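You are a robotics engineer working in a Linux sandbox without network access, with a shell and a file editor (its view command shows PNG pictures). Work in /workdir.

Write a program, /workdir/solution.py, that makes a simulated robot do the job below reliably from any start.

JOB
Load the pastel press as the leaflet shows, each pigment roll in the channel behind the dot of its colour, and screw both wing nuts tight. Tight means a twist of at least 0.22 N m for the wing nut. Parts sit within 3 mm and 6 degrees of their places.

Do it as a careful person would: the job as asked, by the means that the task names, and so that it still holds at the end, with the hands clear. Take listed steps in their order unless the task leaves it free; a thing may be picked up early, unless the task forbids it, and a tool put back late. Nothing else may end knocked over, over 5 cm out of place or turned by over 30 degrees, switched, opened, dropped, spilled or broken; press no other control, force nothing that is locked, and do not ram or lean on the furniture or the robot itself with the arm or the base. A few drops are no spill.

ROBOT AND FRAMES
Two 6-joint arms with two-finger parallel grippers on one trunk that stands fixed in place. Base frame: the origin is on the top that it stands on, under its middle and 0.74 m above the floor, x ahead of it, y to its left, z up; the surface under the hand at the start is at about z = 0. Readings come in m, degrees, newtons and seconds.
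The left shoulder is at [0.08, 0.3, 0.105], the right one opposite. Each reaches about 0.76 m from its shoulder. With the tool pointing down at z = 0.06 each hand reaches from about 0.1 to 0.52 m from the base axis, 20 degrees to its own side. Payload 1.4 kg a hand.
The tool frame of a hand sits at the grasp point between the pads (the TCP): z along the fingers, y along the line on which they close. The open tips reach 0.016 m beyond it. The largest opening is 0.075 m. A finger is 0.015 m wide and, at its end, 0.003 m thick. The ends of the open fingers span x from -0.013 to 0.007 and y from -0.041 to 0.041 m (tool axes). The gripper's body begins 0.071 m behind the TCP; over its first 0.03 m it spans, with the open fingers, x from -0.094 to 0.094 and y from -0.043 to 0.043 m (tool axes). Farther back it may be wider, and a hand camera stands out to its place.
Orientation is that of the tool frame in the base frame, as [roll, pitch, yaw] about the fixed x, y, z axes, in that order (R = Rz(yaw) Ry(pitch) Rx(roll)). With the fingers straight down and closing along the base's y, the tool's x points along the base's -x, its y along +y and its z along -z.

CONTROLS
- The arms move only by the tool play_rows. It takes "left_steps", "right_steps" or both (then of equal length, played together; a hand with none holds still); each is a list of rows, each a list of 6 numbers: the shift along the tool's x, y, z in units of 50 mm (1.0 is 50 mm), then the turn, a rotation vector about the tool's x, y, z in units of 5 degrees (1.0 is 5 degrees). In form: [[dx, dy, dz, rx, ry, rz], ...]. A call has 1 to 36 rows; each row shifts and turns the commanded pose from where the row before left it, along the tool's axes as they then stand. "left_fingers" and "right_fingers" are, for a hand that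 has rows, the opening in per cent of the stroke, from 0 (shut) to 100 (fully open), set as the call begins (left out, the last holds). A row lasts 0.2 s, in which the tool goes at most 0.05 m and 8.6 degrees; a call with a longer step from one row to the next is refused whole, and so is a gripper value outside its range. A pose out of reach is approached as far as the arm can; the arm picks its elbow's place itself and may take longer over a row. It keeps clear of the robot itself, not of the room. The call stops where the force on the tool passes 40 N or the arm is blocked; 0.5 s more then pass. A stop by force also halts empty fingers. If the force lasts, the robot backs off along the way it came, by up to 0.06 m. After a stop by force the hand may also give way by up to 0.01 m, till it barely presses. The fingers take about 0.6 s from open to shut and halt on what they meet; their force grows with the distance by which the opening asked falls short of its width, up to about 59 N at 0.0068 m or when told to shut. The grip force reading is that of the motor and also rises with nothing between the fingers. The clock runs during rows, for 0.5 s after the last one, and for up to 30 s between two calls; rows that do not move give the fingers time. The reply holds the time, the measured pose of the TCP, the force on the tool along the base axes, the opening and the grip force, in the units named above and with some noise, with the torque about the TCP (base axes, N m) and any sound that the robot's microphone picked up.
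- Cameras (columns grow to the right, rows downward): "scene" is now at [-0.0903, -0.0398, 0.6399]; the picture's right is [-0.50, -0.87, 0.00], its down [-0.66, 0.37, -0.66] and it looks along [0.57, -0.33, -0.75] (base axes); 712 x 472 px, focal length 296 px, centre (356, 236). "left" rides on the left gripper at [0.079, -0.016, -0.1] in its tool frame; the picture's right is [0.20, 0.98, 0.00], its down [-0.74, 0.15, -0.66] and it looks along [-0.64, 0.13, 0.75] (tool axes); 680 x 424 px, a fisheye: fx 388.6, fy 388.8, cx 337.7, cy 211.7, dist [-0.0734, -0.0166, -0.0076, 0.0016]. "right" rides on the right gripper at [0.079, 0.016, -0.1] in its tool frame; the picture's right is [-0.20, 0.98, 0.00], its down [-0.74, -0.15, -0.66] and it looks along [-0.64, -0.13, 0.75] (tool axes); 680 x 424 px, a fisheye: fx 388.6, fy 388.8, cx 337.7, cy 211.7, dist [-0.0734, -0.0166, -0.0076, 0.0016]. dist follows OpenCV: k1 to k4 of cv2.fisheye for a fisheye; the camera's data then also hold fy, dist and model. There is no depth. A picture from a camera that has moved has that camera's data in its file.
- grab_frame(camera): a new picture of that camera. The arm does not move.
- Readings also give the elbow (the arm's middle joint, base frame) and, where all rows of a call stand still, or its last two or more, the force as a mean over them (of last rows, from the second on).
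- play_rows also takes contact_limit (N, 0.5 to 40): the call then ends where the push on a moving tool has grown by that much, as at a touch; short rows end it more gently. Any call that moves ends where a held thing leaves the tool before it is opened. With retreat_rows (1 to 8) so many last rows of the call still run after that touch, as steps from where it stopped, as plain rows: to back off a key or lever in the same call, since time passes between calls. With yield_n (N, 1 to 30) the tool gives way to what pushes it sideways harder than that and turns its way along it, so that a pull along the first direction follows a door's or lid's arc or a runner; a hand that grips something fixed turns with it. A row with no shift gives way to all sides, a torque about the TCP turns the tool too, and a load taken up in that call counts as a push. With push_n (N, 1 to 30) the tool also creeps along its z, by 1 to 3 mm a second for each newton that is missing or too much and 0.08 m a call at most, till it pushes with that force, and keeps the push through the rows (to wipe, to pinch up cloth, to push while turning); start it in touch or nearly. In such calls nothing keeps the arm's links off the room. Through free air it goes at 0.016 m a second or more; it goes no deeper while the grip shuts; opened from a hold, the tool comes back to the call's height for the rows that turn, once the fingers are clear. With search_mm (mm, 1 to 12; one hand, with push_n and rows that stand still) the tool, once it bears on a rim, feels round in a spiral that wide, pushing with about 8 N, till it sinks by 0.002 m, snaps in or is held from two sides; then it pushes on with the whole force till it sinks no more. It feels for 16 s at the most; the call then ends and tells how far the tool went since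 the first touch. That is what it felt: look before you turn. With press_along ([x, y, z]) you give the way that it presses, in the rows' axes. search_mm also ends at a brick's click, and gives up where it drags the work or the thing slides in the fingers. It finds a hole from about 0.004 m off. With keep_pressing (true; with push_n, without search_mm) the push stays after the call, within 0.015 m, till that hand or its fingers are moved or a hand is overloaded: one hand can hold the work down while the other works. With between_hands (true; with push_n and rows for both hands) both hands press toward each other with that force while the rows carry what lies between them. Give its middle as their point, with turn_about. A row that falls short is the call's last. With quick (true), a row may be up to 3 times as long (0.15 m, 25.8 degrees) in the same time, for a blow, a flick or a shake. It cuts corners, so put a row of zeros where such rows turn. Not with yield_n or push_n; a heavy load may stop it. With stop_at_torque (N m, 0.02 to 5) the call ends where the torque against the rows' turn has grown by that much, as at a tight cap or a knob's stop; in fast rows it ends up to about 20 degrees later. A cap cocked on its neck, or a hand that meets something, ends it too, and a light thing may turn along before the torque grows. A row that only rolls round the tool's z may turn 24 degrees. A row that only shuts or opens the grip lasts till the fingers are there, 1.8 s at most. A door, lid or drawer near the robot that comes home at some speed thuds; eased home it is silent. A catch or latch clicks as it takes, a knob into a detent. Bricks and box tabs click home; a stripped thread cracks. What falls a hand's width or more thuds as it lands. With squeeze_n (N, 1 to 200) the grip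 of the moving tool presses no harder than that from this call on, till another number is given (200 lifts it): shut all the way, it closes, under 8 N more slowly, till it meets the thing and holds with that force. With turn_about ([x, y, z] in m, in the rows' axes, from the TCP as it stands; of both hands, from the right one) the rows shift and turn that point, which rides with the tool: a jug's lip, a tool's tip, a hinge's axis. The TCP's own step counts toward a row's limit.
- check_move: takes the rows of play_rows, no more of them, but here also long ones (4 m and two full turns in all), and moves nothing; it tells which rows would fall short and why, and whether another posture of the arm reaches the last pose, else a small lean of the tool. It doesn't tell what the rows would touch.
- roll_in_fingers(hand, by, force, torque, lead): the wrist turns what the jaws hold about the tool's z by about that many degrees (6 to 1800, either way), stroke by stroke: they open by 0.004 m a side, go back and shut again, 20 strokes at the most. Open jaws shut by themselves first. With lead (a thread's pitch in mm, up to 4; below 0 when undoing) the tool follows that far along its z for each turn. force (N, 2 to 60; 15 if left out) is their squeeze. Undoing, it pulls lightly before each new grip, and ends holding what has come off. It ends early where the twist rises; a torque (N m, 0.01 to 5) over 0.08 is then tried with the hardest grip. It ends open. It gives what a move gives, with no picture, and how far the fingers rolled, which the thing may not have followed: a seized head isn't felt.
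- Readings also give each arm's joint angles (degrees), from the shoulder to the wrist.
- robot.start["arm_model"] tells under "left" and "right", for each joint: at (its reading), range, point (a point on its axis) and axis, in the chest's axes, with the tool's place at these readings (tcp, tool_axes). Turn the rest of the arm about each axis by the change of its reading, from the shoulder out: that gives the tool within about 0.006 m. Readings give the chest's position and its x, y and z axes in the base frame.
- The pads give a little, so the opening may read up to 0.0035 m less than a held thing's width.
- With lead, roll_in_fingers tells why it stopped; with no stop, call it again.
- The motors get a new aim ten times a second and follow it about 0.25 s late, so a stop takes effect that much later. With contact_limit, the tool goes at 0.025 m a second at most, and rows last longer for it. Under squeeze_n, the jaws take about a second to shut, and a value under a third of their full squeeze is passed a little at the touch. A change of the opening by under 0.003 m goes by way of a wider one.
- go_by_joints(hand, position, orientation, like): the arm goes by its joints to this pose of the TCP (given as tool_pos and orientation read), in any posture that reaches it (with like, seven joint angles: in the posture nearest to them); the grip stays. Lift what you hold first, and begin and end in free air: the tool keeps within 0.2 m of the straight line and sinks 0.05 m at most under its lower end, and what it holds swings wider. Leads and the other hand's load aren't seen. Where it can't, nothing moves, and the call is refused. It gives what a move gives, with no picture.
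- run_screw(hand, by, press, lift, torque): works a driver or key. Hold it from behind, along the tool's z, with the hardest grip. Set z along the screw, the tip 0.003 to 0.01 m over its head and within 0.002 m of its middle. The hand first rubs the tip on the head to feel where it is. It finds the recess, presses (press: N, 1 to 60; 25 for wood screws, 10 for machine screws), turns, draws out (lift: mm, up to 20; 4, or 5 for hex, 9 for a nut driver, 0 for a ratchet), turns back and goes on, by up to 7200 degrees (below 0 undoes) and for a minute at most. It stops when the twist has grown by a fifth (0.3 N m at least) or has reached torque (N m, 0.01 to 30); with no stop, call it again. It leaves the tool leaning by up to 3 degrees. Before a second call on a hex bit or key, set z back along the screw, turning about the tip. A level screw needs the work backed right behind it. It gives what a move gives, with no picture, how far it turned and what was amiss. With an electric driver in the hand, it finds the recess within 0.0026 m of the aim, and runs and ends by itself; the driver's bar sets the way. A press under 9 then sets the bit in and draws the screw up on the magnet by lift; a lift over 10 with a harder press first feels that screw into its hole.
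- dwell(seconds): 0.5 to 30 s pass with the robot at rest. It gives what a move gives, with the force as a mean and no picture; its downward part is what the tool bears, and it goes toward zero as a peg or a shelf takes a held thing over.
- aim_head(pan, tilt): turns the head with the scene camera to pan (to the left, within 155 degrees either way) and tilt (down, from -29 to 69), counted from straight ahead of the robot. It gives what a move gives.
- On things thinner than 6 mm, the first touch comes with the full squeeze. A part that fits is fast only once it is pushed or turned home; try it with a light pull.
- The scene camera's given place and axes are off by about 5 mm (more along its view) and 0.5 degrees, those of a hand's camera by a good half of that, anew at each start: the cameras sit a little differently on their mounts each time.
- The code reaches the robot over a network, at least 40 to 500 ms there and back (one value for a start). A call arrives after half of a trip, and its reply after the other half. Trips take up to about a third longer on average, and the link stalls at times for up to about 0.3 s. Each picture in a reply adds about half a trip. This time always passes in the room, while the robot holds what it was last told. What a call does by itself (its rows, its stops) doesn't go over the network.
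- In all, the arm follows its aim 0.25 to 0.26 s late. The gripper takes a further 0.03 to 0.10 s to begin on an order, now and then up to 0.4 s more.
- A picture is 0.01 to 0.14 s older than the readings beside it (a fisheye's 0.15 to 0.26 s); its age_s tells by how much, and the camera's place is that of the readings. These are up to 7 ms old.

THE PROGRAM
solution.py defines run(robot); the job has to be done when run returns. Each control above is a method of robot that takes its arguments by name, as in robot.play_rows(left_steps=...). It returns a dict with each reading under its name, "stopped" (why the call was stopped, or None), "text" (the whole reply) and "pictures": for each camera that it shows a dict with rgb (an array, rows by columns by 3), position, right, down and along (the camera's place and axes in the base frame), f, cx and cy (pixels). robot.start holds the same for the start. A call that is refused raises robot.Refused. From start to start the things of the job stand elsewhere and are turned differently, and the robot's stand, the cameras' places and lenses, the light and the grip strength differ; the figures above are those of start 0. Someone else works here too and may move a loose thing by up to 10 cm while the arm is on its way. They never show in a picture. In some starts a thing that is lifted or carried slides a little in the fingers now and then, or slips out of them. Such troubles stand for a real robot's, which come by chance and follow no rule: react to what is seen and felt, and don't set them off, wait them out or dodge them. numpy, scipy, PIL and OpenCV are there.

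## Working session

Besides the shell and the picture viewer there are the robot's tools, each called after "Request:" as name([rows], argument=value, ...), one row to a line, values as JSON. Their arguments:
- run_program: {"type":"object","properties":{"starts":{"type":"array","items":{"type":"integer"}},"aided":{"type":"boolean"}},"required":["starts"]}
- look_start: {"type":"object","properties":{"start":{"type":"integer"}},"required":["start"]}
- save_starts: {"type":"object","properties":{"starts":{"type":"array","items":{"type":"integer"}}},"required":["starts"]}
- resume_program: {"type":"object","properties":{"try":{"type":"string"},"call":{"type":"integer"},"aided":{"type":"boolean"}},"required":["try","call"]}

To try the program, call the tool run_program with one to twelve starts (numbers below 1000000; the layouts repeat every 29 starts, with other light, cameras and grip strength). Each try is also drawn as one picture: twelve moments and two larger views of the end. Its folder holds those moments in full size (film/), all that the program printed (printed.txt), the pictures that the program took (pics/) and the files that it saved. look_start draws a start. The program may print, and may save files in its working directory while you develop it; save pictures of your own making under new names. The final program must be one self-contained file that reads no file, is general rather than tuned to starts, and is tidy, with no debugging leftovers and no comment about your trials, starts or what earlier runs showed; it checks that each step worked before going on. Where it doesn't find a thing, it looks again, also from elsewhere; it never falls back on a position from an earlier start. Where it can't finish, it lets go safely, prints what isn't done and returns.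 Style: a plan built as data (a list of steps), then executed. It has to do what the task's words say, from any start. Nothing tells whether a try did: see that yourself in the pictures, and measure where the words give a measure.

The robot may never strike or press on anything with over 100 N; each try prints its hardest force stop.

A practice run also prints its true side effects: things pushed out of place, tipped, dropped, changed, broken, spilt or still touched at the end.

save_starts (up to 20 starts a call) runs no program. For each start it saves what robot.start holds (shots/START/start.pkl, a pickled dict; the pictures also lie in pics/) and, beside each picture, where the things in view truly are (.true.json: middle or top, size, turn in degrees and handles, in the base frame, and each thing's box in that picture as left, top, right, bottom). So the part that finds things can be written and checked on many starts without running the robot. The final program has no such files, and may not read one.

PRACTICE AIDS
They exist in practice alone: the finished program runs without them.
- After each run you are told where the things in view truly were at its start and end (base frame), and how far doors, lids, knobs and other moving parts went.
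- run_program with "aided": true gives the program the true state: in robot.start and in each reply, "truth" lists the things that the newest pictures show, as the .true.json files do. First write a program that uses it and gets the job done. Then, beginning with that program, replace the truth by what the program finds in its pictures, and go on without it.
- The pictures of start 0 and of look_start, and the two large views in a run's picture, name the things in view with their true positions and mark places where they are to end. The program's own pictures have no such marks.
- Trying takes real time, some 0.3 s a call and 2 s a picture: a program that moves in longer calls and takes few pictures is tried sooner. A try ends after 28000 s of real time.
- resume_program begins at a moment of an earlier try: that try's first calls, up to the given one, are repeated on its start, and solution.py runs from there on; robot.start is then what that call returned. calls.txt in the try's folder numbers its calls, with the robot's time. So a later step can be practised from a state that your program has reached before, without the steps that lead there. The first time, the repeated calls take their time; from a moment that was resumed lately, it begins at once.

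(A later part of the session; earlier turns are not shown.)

```bash
cd /workdir; wc -l src/*.py dev/*.py; cat solution.py; cat dev/lab.py
```

```text
   141 src/00_head.py
    87 src/10_arm.py
   270 src/20_view.py
   133 src/30_shapes.py
   106 src/35_scene.py
   162 src/37_parts.py
    91 src/40_calibration.py
    62 src/45_room.py
   237 src/50_hand.py
   257 src/60_job.py
   112 src/65_parts.py
   225 src/70_moulds.py
    93 src/75_rolls.py
   212 src/80_nuts.py
    76 src/90_plan.py
  2264 dev/_all.py
    10 dev/a.py
    38 dev/ba.py
    36 dev/cal1.py
    29 dev/cal2.py
    25 dev/cam.py
    18 dev/crop.py
    10 dev/dbg.py
    20 dev/det.py
    27 dev/dv.py
     3 dev/ed.py
   109 dev/edge.py
    25 dev/evalroll.py
    49 dev/ex.py
    22 dev/fing.py
    33 dev/fing2.py
    36 dev/fing3.py
    52 dev/fing4.py
    50 dev/kin.py
    98 dev/lab.py
    16 dev/lay.py
    20 dev/plotlay.py
    33 dev/pulls.py
    29 dev/replay.py
    62 dev/sh.py
    11 dev/sheet.py
    11 dev/zoom.py
  5400 total
import sys; sys.path.insert(0,'/workdir/dev')
from lab import *
@guarded
def run(robot): steps(robot,extra={5:nut_test} if START%29 in (6,18,20) else {})
"""dev harness: call counting, logging, checkpoints"""
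import dv
from dv import *
import time,re
RUN=os.path.basename(os.getcwd()); START=int(re.search(r'start(\d+)',RUN).group(1)) if 'start' in RUN else -1
LOG=open('log.txt','a',buffering=1) if START>=0 else sys.stdout
def log(*a): print(*a,file=LOG)
class Spy:
    def __init__(s,robot,n=0): s.r=robot; s.n=n; s.start=robot.start; s.Refused=robot.Refused; s.truth={}; s.note(robot.start)
    def note(s,r):
        for t in r.get('truth') or []: s.truth.setdefault(t['name'],[])
        names={t['name'] for t in r.get('truth') or []}
        for n in names: s.truth[n]=[t for t in r['truth'] if t['name']==n]
    def __getattr__(s,k):
        if k.startswith('__') or k=='r': raise AttributeError(k)
        f=getattr(s.r,k)
        def g(**kw):
            s.n+=1; r=f(**kw); s.note(r)
            if r.get('stopped'): log('   STOP',s.n,r['stopped'])
            for l in r.get('text','').split('\n'):
                if k!='grab_frame' and l and not re.match(r'(time_s|left|right|chest|head|stops so|stopped in)',l): log('   text',s.n,l)
            return r
        return g
    def __getstate__(s): return {}
def save(name,robot,*things):
    os.makedirs('/workdir/ck',exist_ok=True); pickle.dump((robot.n,robot.truth,things),open(f'/workdir/ck/{START}_{name}.pkl','wb')); log('CHECKPOINT',name,robot.n)
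def restore(name,robot):
    n,truth,things=pickle.load(open(f'/workdir/ck/{START}_{name}.pkl','rb')); spy=Spy(robot,n); spy.truth={**truth,**spy.truth}
    for t in things:
        if hasattr(t,'robot'): t.robot=spy
        if getattr(t,'hand',None): t.hand.robot=spy
    return (spy,*things)
def shot(robot,view,items,tag=''):
    os.makedirs('dbg',exist_ok=True); cv2.imwrite(f'dbg/{robot.n:04d}{tag}.jpg',draw(view,items,k=2,full=True,gamma=.8),[1,80])
def keep(robot,view,**kw):
    os.makedirs('views',exist_ok=True); d={k:v for k,v in view.__dict__.items() if k not in('channels','edge_distances')}; pickle.dump((d,kw),open(f'views/{robot.n:04d}.pkl','wb'))
def load_view(f):
    d,kw=pickle.load(open(f,'rb')); v=View(dict(rgb=d['rgb'],right=[1,0,0],down=[0,1,0],along=[0,0,1],position=[0,0,0],f=1,cx=0,cy=0)); v.__dict__.update(d); return v,kw
def true_place(t,dz): return flat_pose(*t['centre'][:2],t['yaw']*DEG,t['centre'][2]-dz)
NAMES={'lower mould':'lower mould','upper mould':'steel-backed upper mould','red roll':'red pigment roll','blue roll':'blue pigment roll','yellow roll':'yellow pigment roll','first wing nut':'wing nut','second wing nut':'wing nut'}
def _dev(job,view,tag,items=(),**kw):
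    if tag=='TROUBLE':
        import traceback; kw['why']=kw['why'][:130]+' @ '+'>'.join(f.name for f in traceback.extract_tb(sys.exc_info()[2])[1:])
    r=job.robot; f=kw.pop('fit',None); part=kw.pop('part',None)
    for k in ('by','miss','now','spot'):
        if k in kw: kw[k]=np.r_[kw[k][:3]/MM,kw[k][3:]/DEG]
    if part is not None and 'press work board' in r.truth and NAMES[part.name] in r.truth:
        b=r.truth['press work board'][0]; C=job.press()@inverse(flat_pose(*b['centre'][:2],b['yaw']*DEG)); c=apply(f.place,part.middle)
        kw['true']=min([(apply(C,t['centre'])-c)/MM for t in r.truth[NAMES[part.name]]],key=np.linalg.norm)
    log(r.n,tag,*([f'share {f.share:.2f} n {f.count}'] if f else []),*[f'{k}='+(np.array2string(np.asarray(v,float),precision=1 if k in('by','miss','now','spot','true','F','off') else 3,separator=' ').replace('\n','') if not isinstance(v,str) else v) for k,v in kw.items()])
    if view is not None:
        shot(r,view,items,tag.replace(' ','_')); keep(r,view,tag=tag,truth=r.truth,press=job.press() if job.hand else None,leaflet=job.leaflet,items=[p for _,p in items])
dv.DEV=_dev
def status(hand,T,tag=''):
    log(tag,hand.robot.n,'miss',hand.miss(T,(0,0,0),np.r_[[1/MM]*3,[1/DEG]*3]),'F',hand.force(),hand.torque(),'load',round(hand.load,3),'open',hand.opening())
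def truth_place(job,name,k=0,t=None):
    """true place (underside origin) in the calibrated frame"""
    T=job.robot.truth; b=T['press work board'][0]; B=flat_pose(*b['centre'][:2],b['yaw']*DEG)
    t=t or (T[name][k] if name in T else [t for t in truth_of(START%29) if t['name']==name][k])
    return job.press()@inverse(B)@true_place(t,t['size'][2]/2)
def block(v,place,h): v.blocks.append((place,np.array([-.0845,-.0305,-.0015]),np.array([.0845,.0305,h+.0015])))
def find(job,shape,T,D,tag='',draws=1500,v=None):
    v=v or job.hand.look(); f=search_edges(v,shape,T,D,draws); _dev(job,v,tag,[(shape,f.place)],fit=f,moved=six(inverse(T)@f.place).round(1)); return f.place

def guarded(f):
    def run(robot):
        try: f(robot)
        except Exception as e:
            import traceback; log(traceback.format_exc()); print('FAILED',type(e).__name__,e)
    return run
def steps(robot,first=0,last=99,ck=None,extra={}):
    if first or ck: robot,job=restore(ck or f's{first}',robot)
    else: job=Job(Spy(robot))
    t0=time.process_time()
    for i,step in enumerate(plan(job)):
        if not first<=i<=last: continue
        if i in extra: carry_out(job,'extra',extra[i])
        if i>=5: save(f's{i}',job.robot,job)
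        log('STEP',i,step[0],'cpu',round(time.process_time()-t0))
        if not carry_out(job,*step): print('NOT DONE',i,step[0]); return
    if last<99: save(f's{last+1}',job.robot,job)
    print('done, cpu',round(time.process_time()-t0)); return job


def drop_nut(job,k=0,lean=-35,height=.03):
    """test only: let a nut fall over"""
    nut,hand=job.nuts[k],job.hand; locate(job,nut)
    if tilt_of(job.place(nut))<.5:
        spot=free_spot(job,nut); _,g=clearest_grasp(job,nut,[tips_down(35*DEG,2*MM)])
        pick(job,nut,lambda p:levelled(p)@g,(45*MM,22*MM),nut.JAWS)
        hand.go(pose(pointing(hand.bearing(spot)+1.3,lean*DEG),(*spot,.03+height))); job.release(); hand.grip(.05,4); let_go(job,.05); job.note(nut,flat_pose(*spot,0,.01))
def nut_test(job):
    for h in (.02,.05,.08):
        drop_nut(job,0,-35,h); nut=job.nuts[0]
        for _ in range(4):
            locate(job,nut); log('NUT tilt',round(tilt_of(job.place(nut))/DEG),[t['centre'] for t in job.robot.truth['wing nut']])
            if tilt_of(job.place(nut))<40*DEG: break
            stand_up(job,nut)
```

```bash
cd /workdir; cat src/00_head.py src/10_arm.py src/50_hand.py
```

```text
"""Load the pastel press: lower mould, three pigment rolls, upper mould, two wing nuts.

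The arm's readings are some millimetres and degrees off, so the working hand first calibrates
itself against the press with its own camera, and every part is placed by what that camera sees.
Lengths are in metres and angles in radians unless a name or a comment says otherwise.
"""
from dataclasses import dataclass
from functools import cache, cached_property, partial
from heapq import heappop, heappush
from itertools import count, groupby
from typing import NamedTuple

import cv2
import numpy as np
from scipy.optimize import least_squares
from scipy.spatial.transform import Rotation

MM = 0.001
DEG = np.pi / 180
UP = np.array([0.0, 0.0, 1.0])


class Trouble(Exception):
    """A step did not work."""


class Stop(Trouble):
    """The robot ended a move early."""


# ------------------------------------------------------------------------------------ geometry

def rotation(vector):
    return cv2.Rodrigues(np.asarray(vector, float))[0]


def rotation_vector(R):
    w = np.array([R[2, 1] - R[1, 2], R[0, 2] - R[2, 0], R[1, 0] - R[0, 1]]) / 2
    sine = np.linalg.norm(w)
    angle = np.arctan2(sine, (np.trace(R) - 1) / 2)
    if angle > 3.1:
        return cv2.Rodrigues(R)[0].ravel()
    return w * (angle / sine if sine > 1e-9 else 1.0)


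def about_x(angle):
    c, s = np.cos(angle), np.sin(angle)
    return np.array([[1, 0, 0], [0, c, -s], [0, s, c]])


def about_y(angle):
    c, s = np.cos(angle), np.sin(angle)
    return np.array([[c, 0, s], [0, 1, 0], [-s, 0, c]])


def about_z(angle):
    c, s = np.cos(angle), np.sin(angle)
    return np.array([[c, -s, 0], [s, c, 0], [0, 0, 1]])


def pose(R=None, p=(0, 0, 0)):
    T = np.eye(4)
    if R is not None:
        T[:3, :3] = R
    T[:3, 3] = p
    return T


def flat_pose(x, y, yaw, z=0.0):
    return pose(about_z(yaw), (x, y, z))


def shift(x=0.0, y=0.0, z=0.0):
    return pose(None, (x, y, z))


def inverse(T):
    return pose(T[:3, :3].T, -T[:3, :3].T @ T[:3, 3])


def apply(T, points):
    return np.asarray(points, float) @ T[:3, :3].T + T[:3, 3]


def twist(six):
    """The pose of a shift (first three numbers) and a rotation vector (last three)."""
    return pose(rotation(six[3:]), six[:3])


def untwist(T):
    return np.concatenate([T[:3, 3], rotation_vector(T[:3, :3])])


def between(A, B, part):
    return A @ twist(untwist(inverse(A) @ B) * part)


def raised(T, height):
    return shift(z=height) @ T


def squared_up(M):
    u, _, vt = np.linalg.svd(np.asarray(M, float))
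    return u @ vt


def unit(v):
    v = np.asarray(v, float)
    return v / (np.linalg.norm(v, axis=-1, keepdims=True) + 1e-12)


def cross(a, b):
    return np.array([a[1] * b[2] - a[2] * b[1], a[2] * b[0] - a[0] * b[2], a[0] * b[1] - a[1] * b[0]])


def wrap(angle, period=2 * np.pi):
    return (angle + period / 2) % period - period / 2


def yaw_of(T):
    return np.arctan2(T[1, 0], T[0, 0])


def tilt_of(T):
    return np.arccos(np.clip(T[2, 2], -1, 1))


def levelled(place):
    return flat_pose(*place[:2, 3], yaw_of(place), place[2, 3])


def spread(shifts_mm, turns_deg):
    """The covariance of a pose with these standard deviations along and about its axes."""
    return np.diag(np.concatenate([np.multiply(shifts_mm, MM), np.multiply(turns_deg, DEG)]) ** 2)


def pointing(heading, lean=0.0, roll=0.0):
    """Tool axes: fingers down but leaning towards `heading`, then rolled about themselves."""
    return about_z(heading) @ about_y(-lean) @ np.diag([-1.0, 1.0, -1.0]) @ about_z(roll)


# ---------------------------------------------------------------------------------- kinematics

class Arm:
    """The six joints of one arm, from the robot's own model of it."""

    JOINTS = [0, 1, 3, 4, 5, 6]
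    MARGIN = np.array([3, 3, 8, 3, 6, 3]) * DEG

    def __init__(self, start, side):
        model, chest = start["arm_model"][side], np.array(start["chest position"])
        self.rest = np.array(model["at"])[self.JOINTS] * DEG
        self.low, self.high = np.array(model["range"])[self.JOINTS].T * DEG
        self.points = np.array(model["point"])[self.JOINTS] + chest
        self.axes = unit(np.array(model["axis"])[self.JOINTS])
        self.rest_tool = pose(squared_up(np.array(model["tool_axes"]).T), model["tcp"] + chest)
        self.skews = [np.cross(np.eye(3), axis) for axis in self.axes]
        self.foot = self.points[0, :2]

        p, a = self.points, self.axes
        wrist = p[5] + a[5] * (a[5] @ (p[4] - p[5]))
        self.wrist = apply(inverse(self.rest_tool), wrist)
        _, heading, out, side_axis, ahead, below = self._wrist_axes(self.rest_tool)
        self.shoulder = np.array([(p[1] - p[0]) @ out, p[1, 2]])
        self.upper_arm = np.linalg.norm(np.cross(p[2] - p[1], side_axis))
        self.forearm = np.linalg.norm(np.cross(p[3] - p[2], side_axis))
        self.wrist_link = np.array([(wrist - p[3]) @ ahead, (wrist - p[3]) @ below])
        own_axes = [UP, side_axis, side_axis, side_axis, ahead, self.rest_tool[:3, 2]]
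        self.signs = np.sign([axis @ own for axis, own in zip(a, own_axes)])
        self.rest_angles = self._angles(self.rest_tool)[0]

    def _wrist_axes(self, tool):
        wrist = apply(tool, self.wrist)
        heading = np.arctan2(wrist[1] - self.foot[1], wrist[0] - self.foot[0])
        out = np.array([np.cos(heading), np.sin(heading), 0.0])
        side_axis = np.array([-out[1], out[0], 0.0])
        ahead = unit(cross(tool[:3, 2], side_axis))
        return wrist, heading, out, side_axis, ahead, cross(side_axis, ahead)

    def _angles(self, tool):
        wrist, heading, out, _, ahead, below = self._wrist_axes(tool)
        end = wrist - self.wrist_link[0] * ahead - self.wrist_link[1] * below
        r, z = (end[:2] - self.foot) @ out[:2] - self.shoulder[0], end[2] - self.shoulder[1]
        a, b, span = self.upper_arm, self.forearm, np.hypot(r, z)
        elbow = np.arccos(np.clip((span ** 2 - a * a - b * b) / (2 * a * b), -1, 1))
        shoulder = np.arctan2(-z, r) - np.arctan2(b * np.sin(elbow), a + b * np.cos(elbow))
        pitch = np.arctan2(-ahead[2], ahead @ out)
        back, along = -tool[:3, 0], tool[:3, 2]
        sway = np.arctan2(cross(below, along) @ ahead, below @ along)
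        roll = np.arctan2(cross(ahead, back) @ along, ahead @ back)
        angles = np.array([heading, shoulder, elbow, pitch - shoulder - elbow, sway, roll])
        return angles, max(0.0, span - a - b)

    def solve(self, tool):
        """The joint angles for a tool pose, and by how much the arm is too short for it."""
        angles, short = self._angles(tool)
        return self.rest + self.signs * wrap(angles - self.rest_angles), short

    def chain(self, q):
        """The tool pose at these joint angles, and each joint's place and axis."""
        R, t, places, axes = np.eye(3), np.zeros(3), [], []
        for point, axis, K, turn in zip(self.points, self.axes, self.skews, q - self.rest):
            places.append(R @ point + t)
            axes.append(R @ axis)
            step = np.eye(3) + np.sin(turn) * K + (1 - np.cos(turn)) * K @ K
            t = t + R @ (point - step @ point)
            R = R @ step
        return pose(R, t) @ self.rest_tool, np.array(places), np.array(axes)

    def tool(self, q):
        return self.chain(q)[0]

    def weight_torques(self, q):
        """Roughly what each joint bears of the arm's own weight, in N m."""
        tool, p, axes = self.chain(q)
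        masses = [(1, 1.4, (p[1] + p[2]) / 2), (2, 1.0, (p[2] + p[3]) / 2), (3, 0.4, p[4]),
                  (5, 0.9, apply(tool, (-0.04, 0, -0.11)))]
        torques = np.zeros(6)
        for last, mass, centre in masses:
            lever = centre - p[:last + 1]
            torques[:last + 1] -= 9.81 * mass * (axes[:last + 1, 0] * lever[:, 1] - axes[:last + 1, 1] * lever[:, 0])
        return torques

    def room(self, q):
        """How far the joints are from their usable ends; below zero when one is beyond."""
        return float(np.min(np.minimum(q - self.low, self.high - q) - self.MARGIN))


# ---------------------------------------------------------------------------------------- hand

def read_tool(reply, side):
    roll, pitch, yaw = np.array(reply[side + "_orientation"]) * DEG
    return pose(about_z(yaw) @ about_y(pitch) @ about_x(roll), reply[side + "_tool_pos"])


class Hand:
    """One arm with its gripper and camera, moved to true poses despite friction and misreadings."""

    FRICTION = np.array([0.27, 0.78, 0.55, 0.55, 0.5, 0.38]) * DEG   # a moving joint trails by this
    SCATTER = np.array([0.07, 0.09, 0.13, 0.11, 0.11, 0.11]) * DEG   # and stops this far off
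    STIFFNESS = np.array([80.0, 80, 80, 10, 10, 10])                # N m a radian
    LEAST_ELBOW = 30 * DEG

    def __init__(self, robot, side, room, press):
        self.robot, self.side, self.room, self.reply = robot, side, room, robot.start
        self.arm = Arm(robot.start, side)
        self.aim = read_tool(robot.start, side)
        mount = inverse(self.aim) @ View(robot.start["pictures"][side]).read_pose
        self.calibration = Calibration(self.arm, mount, press, self.arm.solve(self.aim)[0])
        self.held = np.zeros((0, 4))
        self.doubt = np.zeros((7, 7))
        self.bear(np.zeros(3))
        self.doubt[:6, :6] = spread([2] * 3, [0.4] * 3)

    def tool(self):
        return self.calibration.tool()

    def joints(self):
        return self.calibration.q + self.calibration.error(self.calibration.q, self.calibration.way)

    def opening(self):
        return self.reply[self.side + "_opening"]

    def force(self):
        return np.array(self.reply[self.side + "_force"])

    def torque(self):
        return np.array(self.reply[self.side + "_ft_torque"])

    def bearing(self, point):
        """The direction from the arm's foot to a point."""
        return np.arctan2(point[1] - self.arm.foot[1], point[0] - self.arm.foot[0])

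    def look(self):
        view = View(self.robot.grab_frame(camera=self.side)["pictures"][self.side])
        view.pose = self.calibration.camera()
        view.hidden = fingers_mask(view, self.tool(), self.opening())
        return view

    # What the arm can reach, and by which way.

    def body(self, q, opening=None):
        opening = self.opening() if opening is None else opening
        return arm_balls(self.arm, q, np.vstack([hand_balls(self.side, round(opening / MM)), self.held]))

    def reach(self, target):
        """The true joint angles for a pose, or None if the arm cannot take it."""
        q, short = self.arm.solve(target)
        read = q - self.calibration.error(q, np.zeros(6))
        return q if short == 0 and self.arm.room(read) > 0 and min(q[2], read[2]) > self.LEAST_ELBOW else None

    def gap(self, target, opening=None, ignore=()):
        """The room round the arm at a pose; far below zero if it is out of reach."""
        q = self.reach(target)
        return -1.0 if q is None else self.room.gap(self.body(q, opening), ignore)

    def grasp_gap(self, target, opening, ignore=()):
        """The same, but the fingertips, which have to come close to things, need a quarter of the room."""
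        q = self.reach(target)
        if q is None:
            return -1.0
        body = self.body(q, opening)
        tips = np.linalg.norm(body[:, :3] - target[:3, 3], axis=1) < opening / 2 + 15 * MM
        return float((self.room.gaps(body, ignore) * (1 + 3 * tips)).min())

    def above(self, target, height):
        """A pose that much higher, drawn in towards the foot as far as the arm needs."""
        for back in np.arange(0, 0.06, 0.003):
            higher = shift(*about_z(self.bearing(target[:3, 3])) @ (-back, 0, height)) @ target
            if self.reach(higher) is not None:
                break
        return higher

    def lifted(self, q, height):
        """The same joint angles with the shoulder raised till the tool is at that height."""
        q = q.copy()
        while self.arm.tool(q)[2, 3] < height and q[1] > -45 * DEG:
            q[1] -= 1.5 * DEG
        return q

    @staticmethod
    def joint_line(start, end):
        rows = max(np.linalg.norm((end - start)[:3]) / (3.5 * DEG), np.linalg.norm((end - start)[3:]) / (7 * DEG), 1e-3)
        return [end + (start - end) * left / rows for left in [*np.arange(rows - 1, 0.5, -1), min(0.35, rows / 3), 0]]

    def spare(self, path, margin, opening=None):
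        """The least room along a path beyond the margin, which shrinks to what its two ends have."""
        bodies = [self.body(q, opening) for q in path]
        gaps = np.array([self.room.gaps(body) for body in bodies])
        needed = np.full(gaps.shape, margin)
        for end in (0, -1):
            away = np.linalg.norm((bodies - bodies[end])[..., :3], axis=2)
            needed = np.minimum(needed, gaps[end] + 0.15 * away - 1.5 * MM)
        return (gaps - needed).min()

    def route(self, goal, margin, opening=None):
        start = self.joints()
        level, options = max(self.arm.tool(q)[2, 3] for q in (start, goal)), []
        for height in (0, *(level + lift for lift in (0, 0.025, 0.05, 0.09, 0.14, 0.2))):
            corners = [start, self.lifted(start, height), self.lifted(goal, height), goal]
            path = [start] + [q for a, b in zip(corners, corners[1:]) if np.any(a != b) for q in self.joint_line(a, b)]
            options.append((self.spare(path, margin, opening), path))
            if options[-1][0] >= 0:
                break
        spare, path = max(options, key=lambda option: option[0])
        if spare < -0.6 * margin:
            raise Trouble("there is no clear way for the arm")
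        return path

    # Moving.

    def _take(self, reply):
        self.reply = reply
        self.calibration.follow(self.arm.solve(read_tool(reply, self.side))[0])
        if reply["stopped"]:
            self.aim = read_tool(reply, self.side)
            self.doubt[:6, :6] += spread([8] * 3, [1.5] * 3)
            raise Stop(reply["stopped"].split(";")[0])

    def _play(self, commands, opening=None, **options):
        """Send commanded joint angles, one set a row."""
        if opening is not None:
            options[self.side + "_fingers"] = float(np.clip(100 * opening / OPEN, 0, 100))
        rows = []
        for q in commands:
            start, end = self.aim, self.arm.tool(q)
            way = untwist(inverse(start) @ end)
            parts = int(max(np.linalg.norm(way[:3]) / (45 * MM), np.linalg.norm(way[3:]) / (8 * DEG))) + 1
            for part in range(1, parts + 1):
                aim = between(start, end, part / parts)
                step, self.aim = untwist(inverse(self.aim) @ aim), aim
                rows.append([float(x) for x in np.concatenate([step[:3] / (50 * MM), step[3:] / (5 * DEG)])])
        for first in range(0, len(rows), 36):
            self._take(self.robot.play_rows(**{self.side + "_steps": rows[first:first + 36]}, **options))

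    def _command(self, q, way):
        """The joint readings that go with true angles, and the command that bears the load there."""
        goal = q - self.calibration.error(q - self.calibration.error(q, way), way)
        return goal, goal - self.load * self.sag(goal)

    def run(self, path, free=True, **options):
        """Go through true joint angles, leading each joint by its friction, then ease off."""
        before = self.calibration.q
        last, way, push, commands = self.joints(), self.calibration.way, np.zeros(6), []
        for q in path:
            way = np.clip(way + (q - last) / (0.15 * DEG), -1, 1)
            push = np.clip(push + (q - last) / (0.03 * DEG), -1, 1)
            goal, rest = self._command(q, way)
            commands.append(rest + push * self.FRICTION)
            last = q
        self._play(commands + [commands[-1]] * 2 + [rest + 0.2 * push * self.FRICTION], **options)
        if free:
            self._learn(goal, np.abs(push) > 0.9, np.linalg.norm(self.calibration.q - before))

    def sag(self, q):
        """How far the joints give under the expected load."""
        tool, places, axes = self.arm.chain(q)
        return (np.cross(apply(tool, self.load_point) - places, self.load_force) * axes).sum(1) / self.STIFFNESS

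    def _learn(self, goal, moved, distance):
        """Correct the tracked command and the load by where the joints that moved came to rest."""
        tool, places, axes = self.arm.chain(goal)
        self.doubt[:6, :6] += spread([0.05 + 0.5 * distance] * 3, [0.01 + 0.05 * distance] * 3)
        slopes = np.vstack([np.cross(axes, tool[:3, 3] - places).T, axes.T])
        slopes = np.column_stack([np.linalg.inv(slopes), self.sag(goal)])[moved]
        noise = np.diag((1.3 * self.SCATTER[moved]) ** 2)
        gain = self.doubt @ slopes.T @ np.linalg.inv(slopes @ self.doubt @ slopes.T + noise)
        change = gain @ (self.calibration.q - goal)[moved]
        self.doubt -= gain @ slopes @ self.doubt
        self.aim = pose(rotation(change[3:6]) @ self.aim[:3, :3], self.aim[:3, 3] + change[:3])
        self.load += change[6]

    def go(self, target, opening=None, margin=20 * MM):
        """Travel to a pose through free air."""
        goal = self.reach(target)
        if goal is None:
            raise Trouble("a pose is out of reach")
        self.run(self.route(goal, margin, opening), opening=opening)

    def straight(self, start, target, step, turn=5 * DEG):
        """True joint angles along a straight line of the tool, slowing towards its end."""
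        way = untwist(inverse(start) @ target)
        rows = max(np.linalg.norm(way[:3]) / step, np.linalg.norm(way[3:]) / turn, 1e-3)
        left = [*np.arange(rows - 1, 0.5, -1), min(0.35, rows / 3), 0]
        return [self.arm.solve(between(start, target, 1 - x / rows))[0] for x in left]

    def move(self, target, step=12 * MM, turn=5 * DEG, **options):
        self.run(self.straight(self.tool(), target, step, turn), **options)

    def miss(self, target, point=(0, 0, 0), weights=1.0):
        """How far a point in the tool's axes is from where it belongs, and how far the tool is turned."""
        tool = self.tool()
        return weights * np.concatenate([apply(target, point) - apply(tool, point),
                                         rotation_vector(target[:3, :3] @ tool[:3, :3].T)])

    def arrive(self, target, tolerance=0.6 * MM, point=(0, 0, 0)):
        """Shiver the joints out of their friction, then nudge as few of them as will do."""
        goal, rest = self._command(self.arm.solve(target)[0], np.zeros(6))
        swings = [(-1) ** k * (self.FRICTION + 0.4 * DEG * (1 - k / 5)) * (1, 1, -1, 1, 1, 1) for k in range(10)]
        self._play([rest + swing for swing in swings for _ in range(2)] + [rest])
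        self._learn(goal, np.ones(6, bool), 0.0)
        weights = np.array([1, 1, 0.5, 0.03, 0.03, 0.03])
        for _ in range(3):
            miss = self.miss(target, point, weights)
            if np.linalg.norm(miss) < tolerance:
                return
            tool, places, axes = self.arm.chain(self.joints())
            slopes = weights[:, None] * np.vstack([np.cross(axes, apply(tool, point) - places).T, axes.T])
            options = []
            for subset in range(1, 64):
                chosen = slopes * [subset >> j & 1 for j in range(6)]
                nudge = np.linalg.lstsq(chosen, miss, rcond=None)[0]
                options.append((np.sum((chosen @ nudge - miss) ** 2) + np.sum((chosen * self.SCATTER) ** 2), subset, nudge))
            self.run([self.joints() + min(options)[2]])

    def grip(self, opening, rows=1, squeeze=200):
        self._play([self.arm.solve(self.aim)[0]] * rows, opening, squeeze_n=squeeze)

    def bear(self, force, point=(0, 0, 0)):
        """Lead the arm against a force that acts on a point in the tool's axes; its size is then learnt."""
        self.load, self.load_force, self.load_point = 1.0, force, point
        self.doubt[6], self.doubt[:, 6] = 0, 0
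        self.doubt[6, 6] = 0.3 ** 2
```

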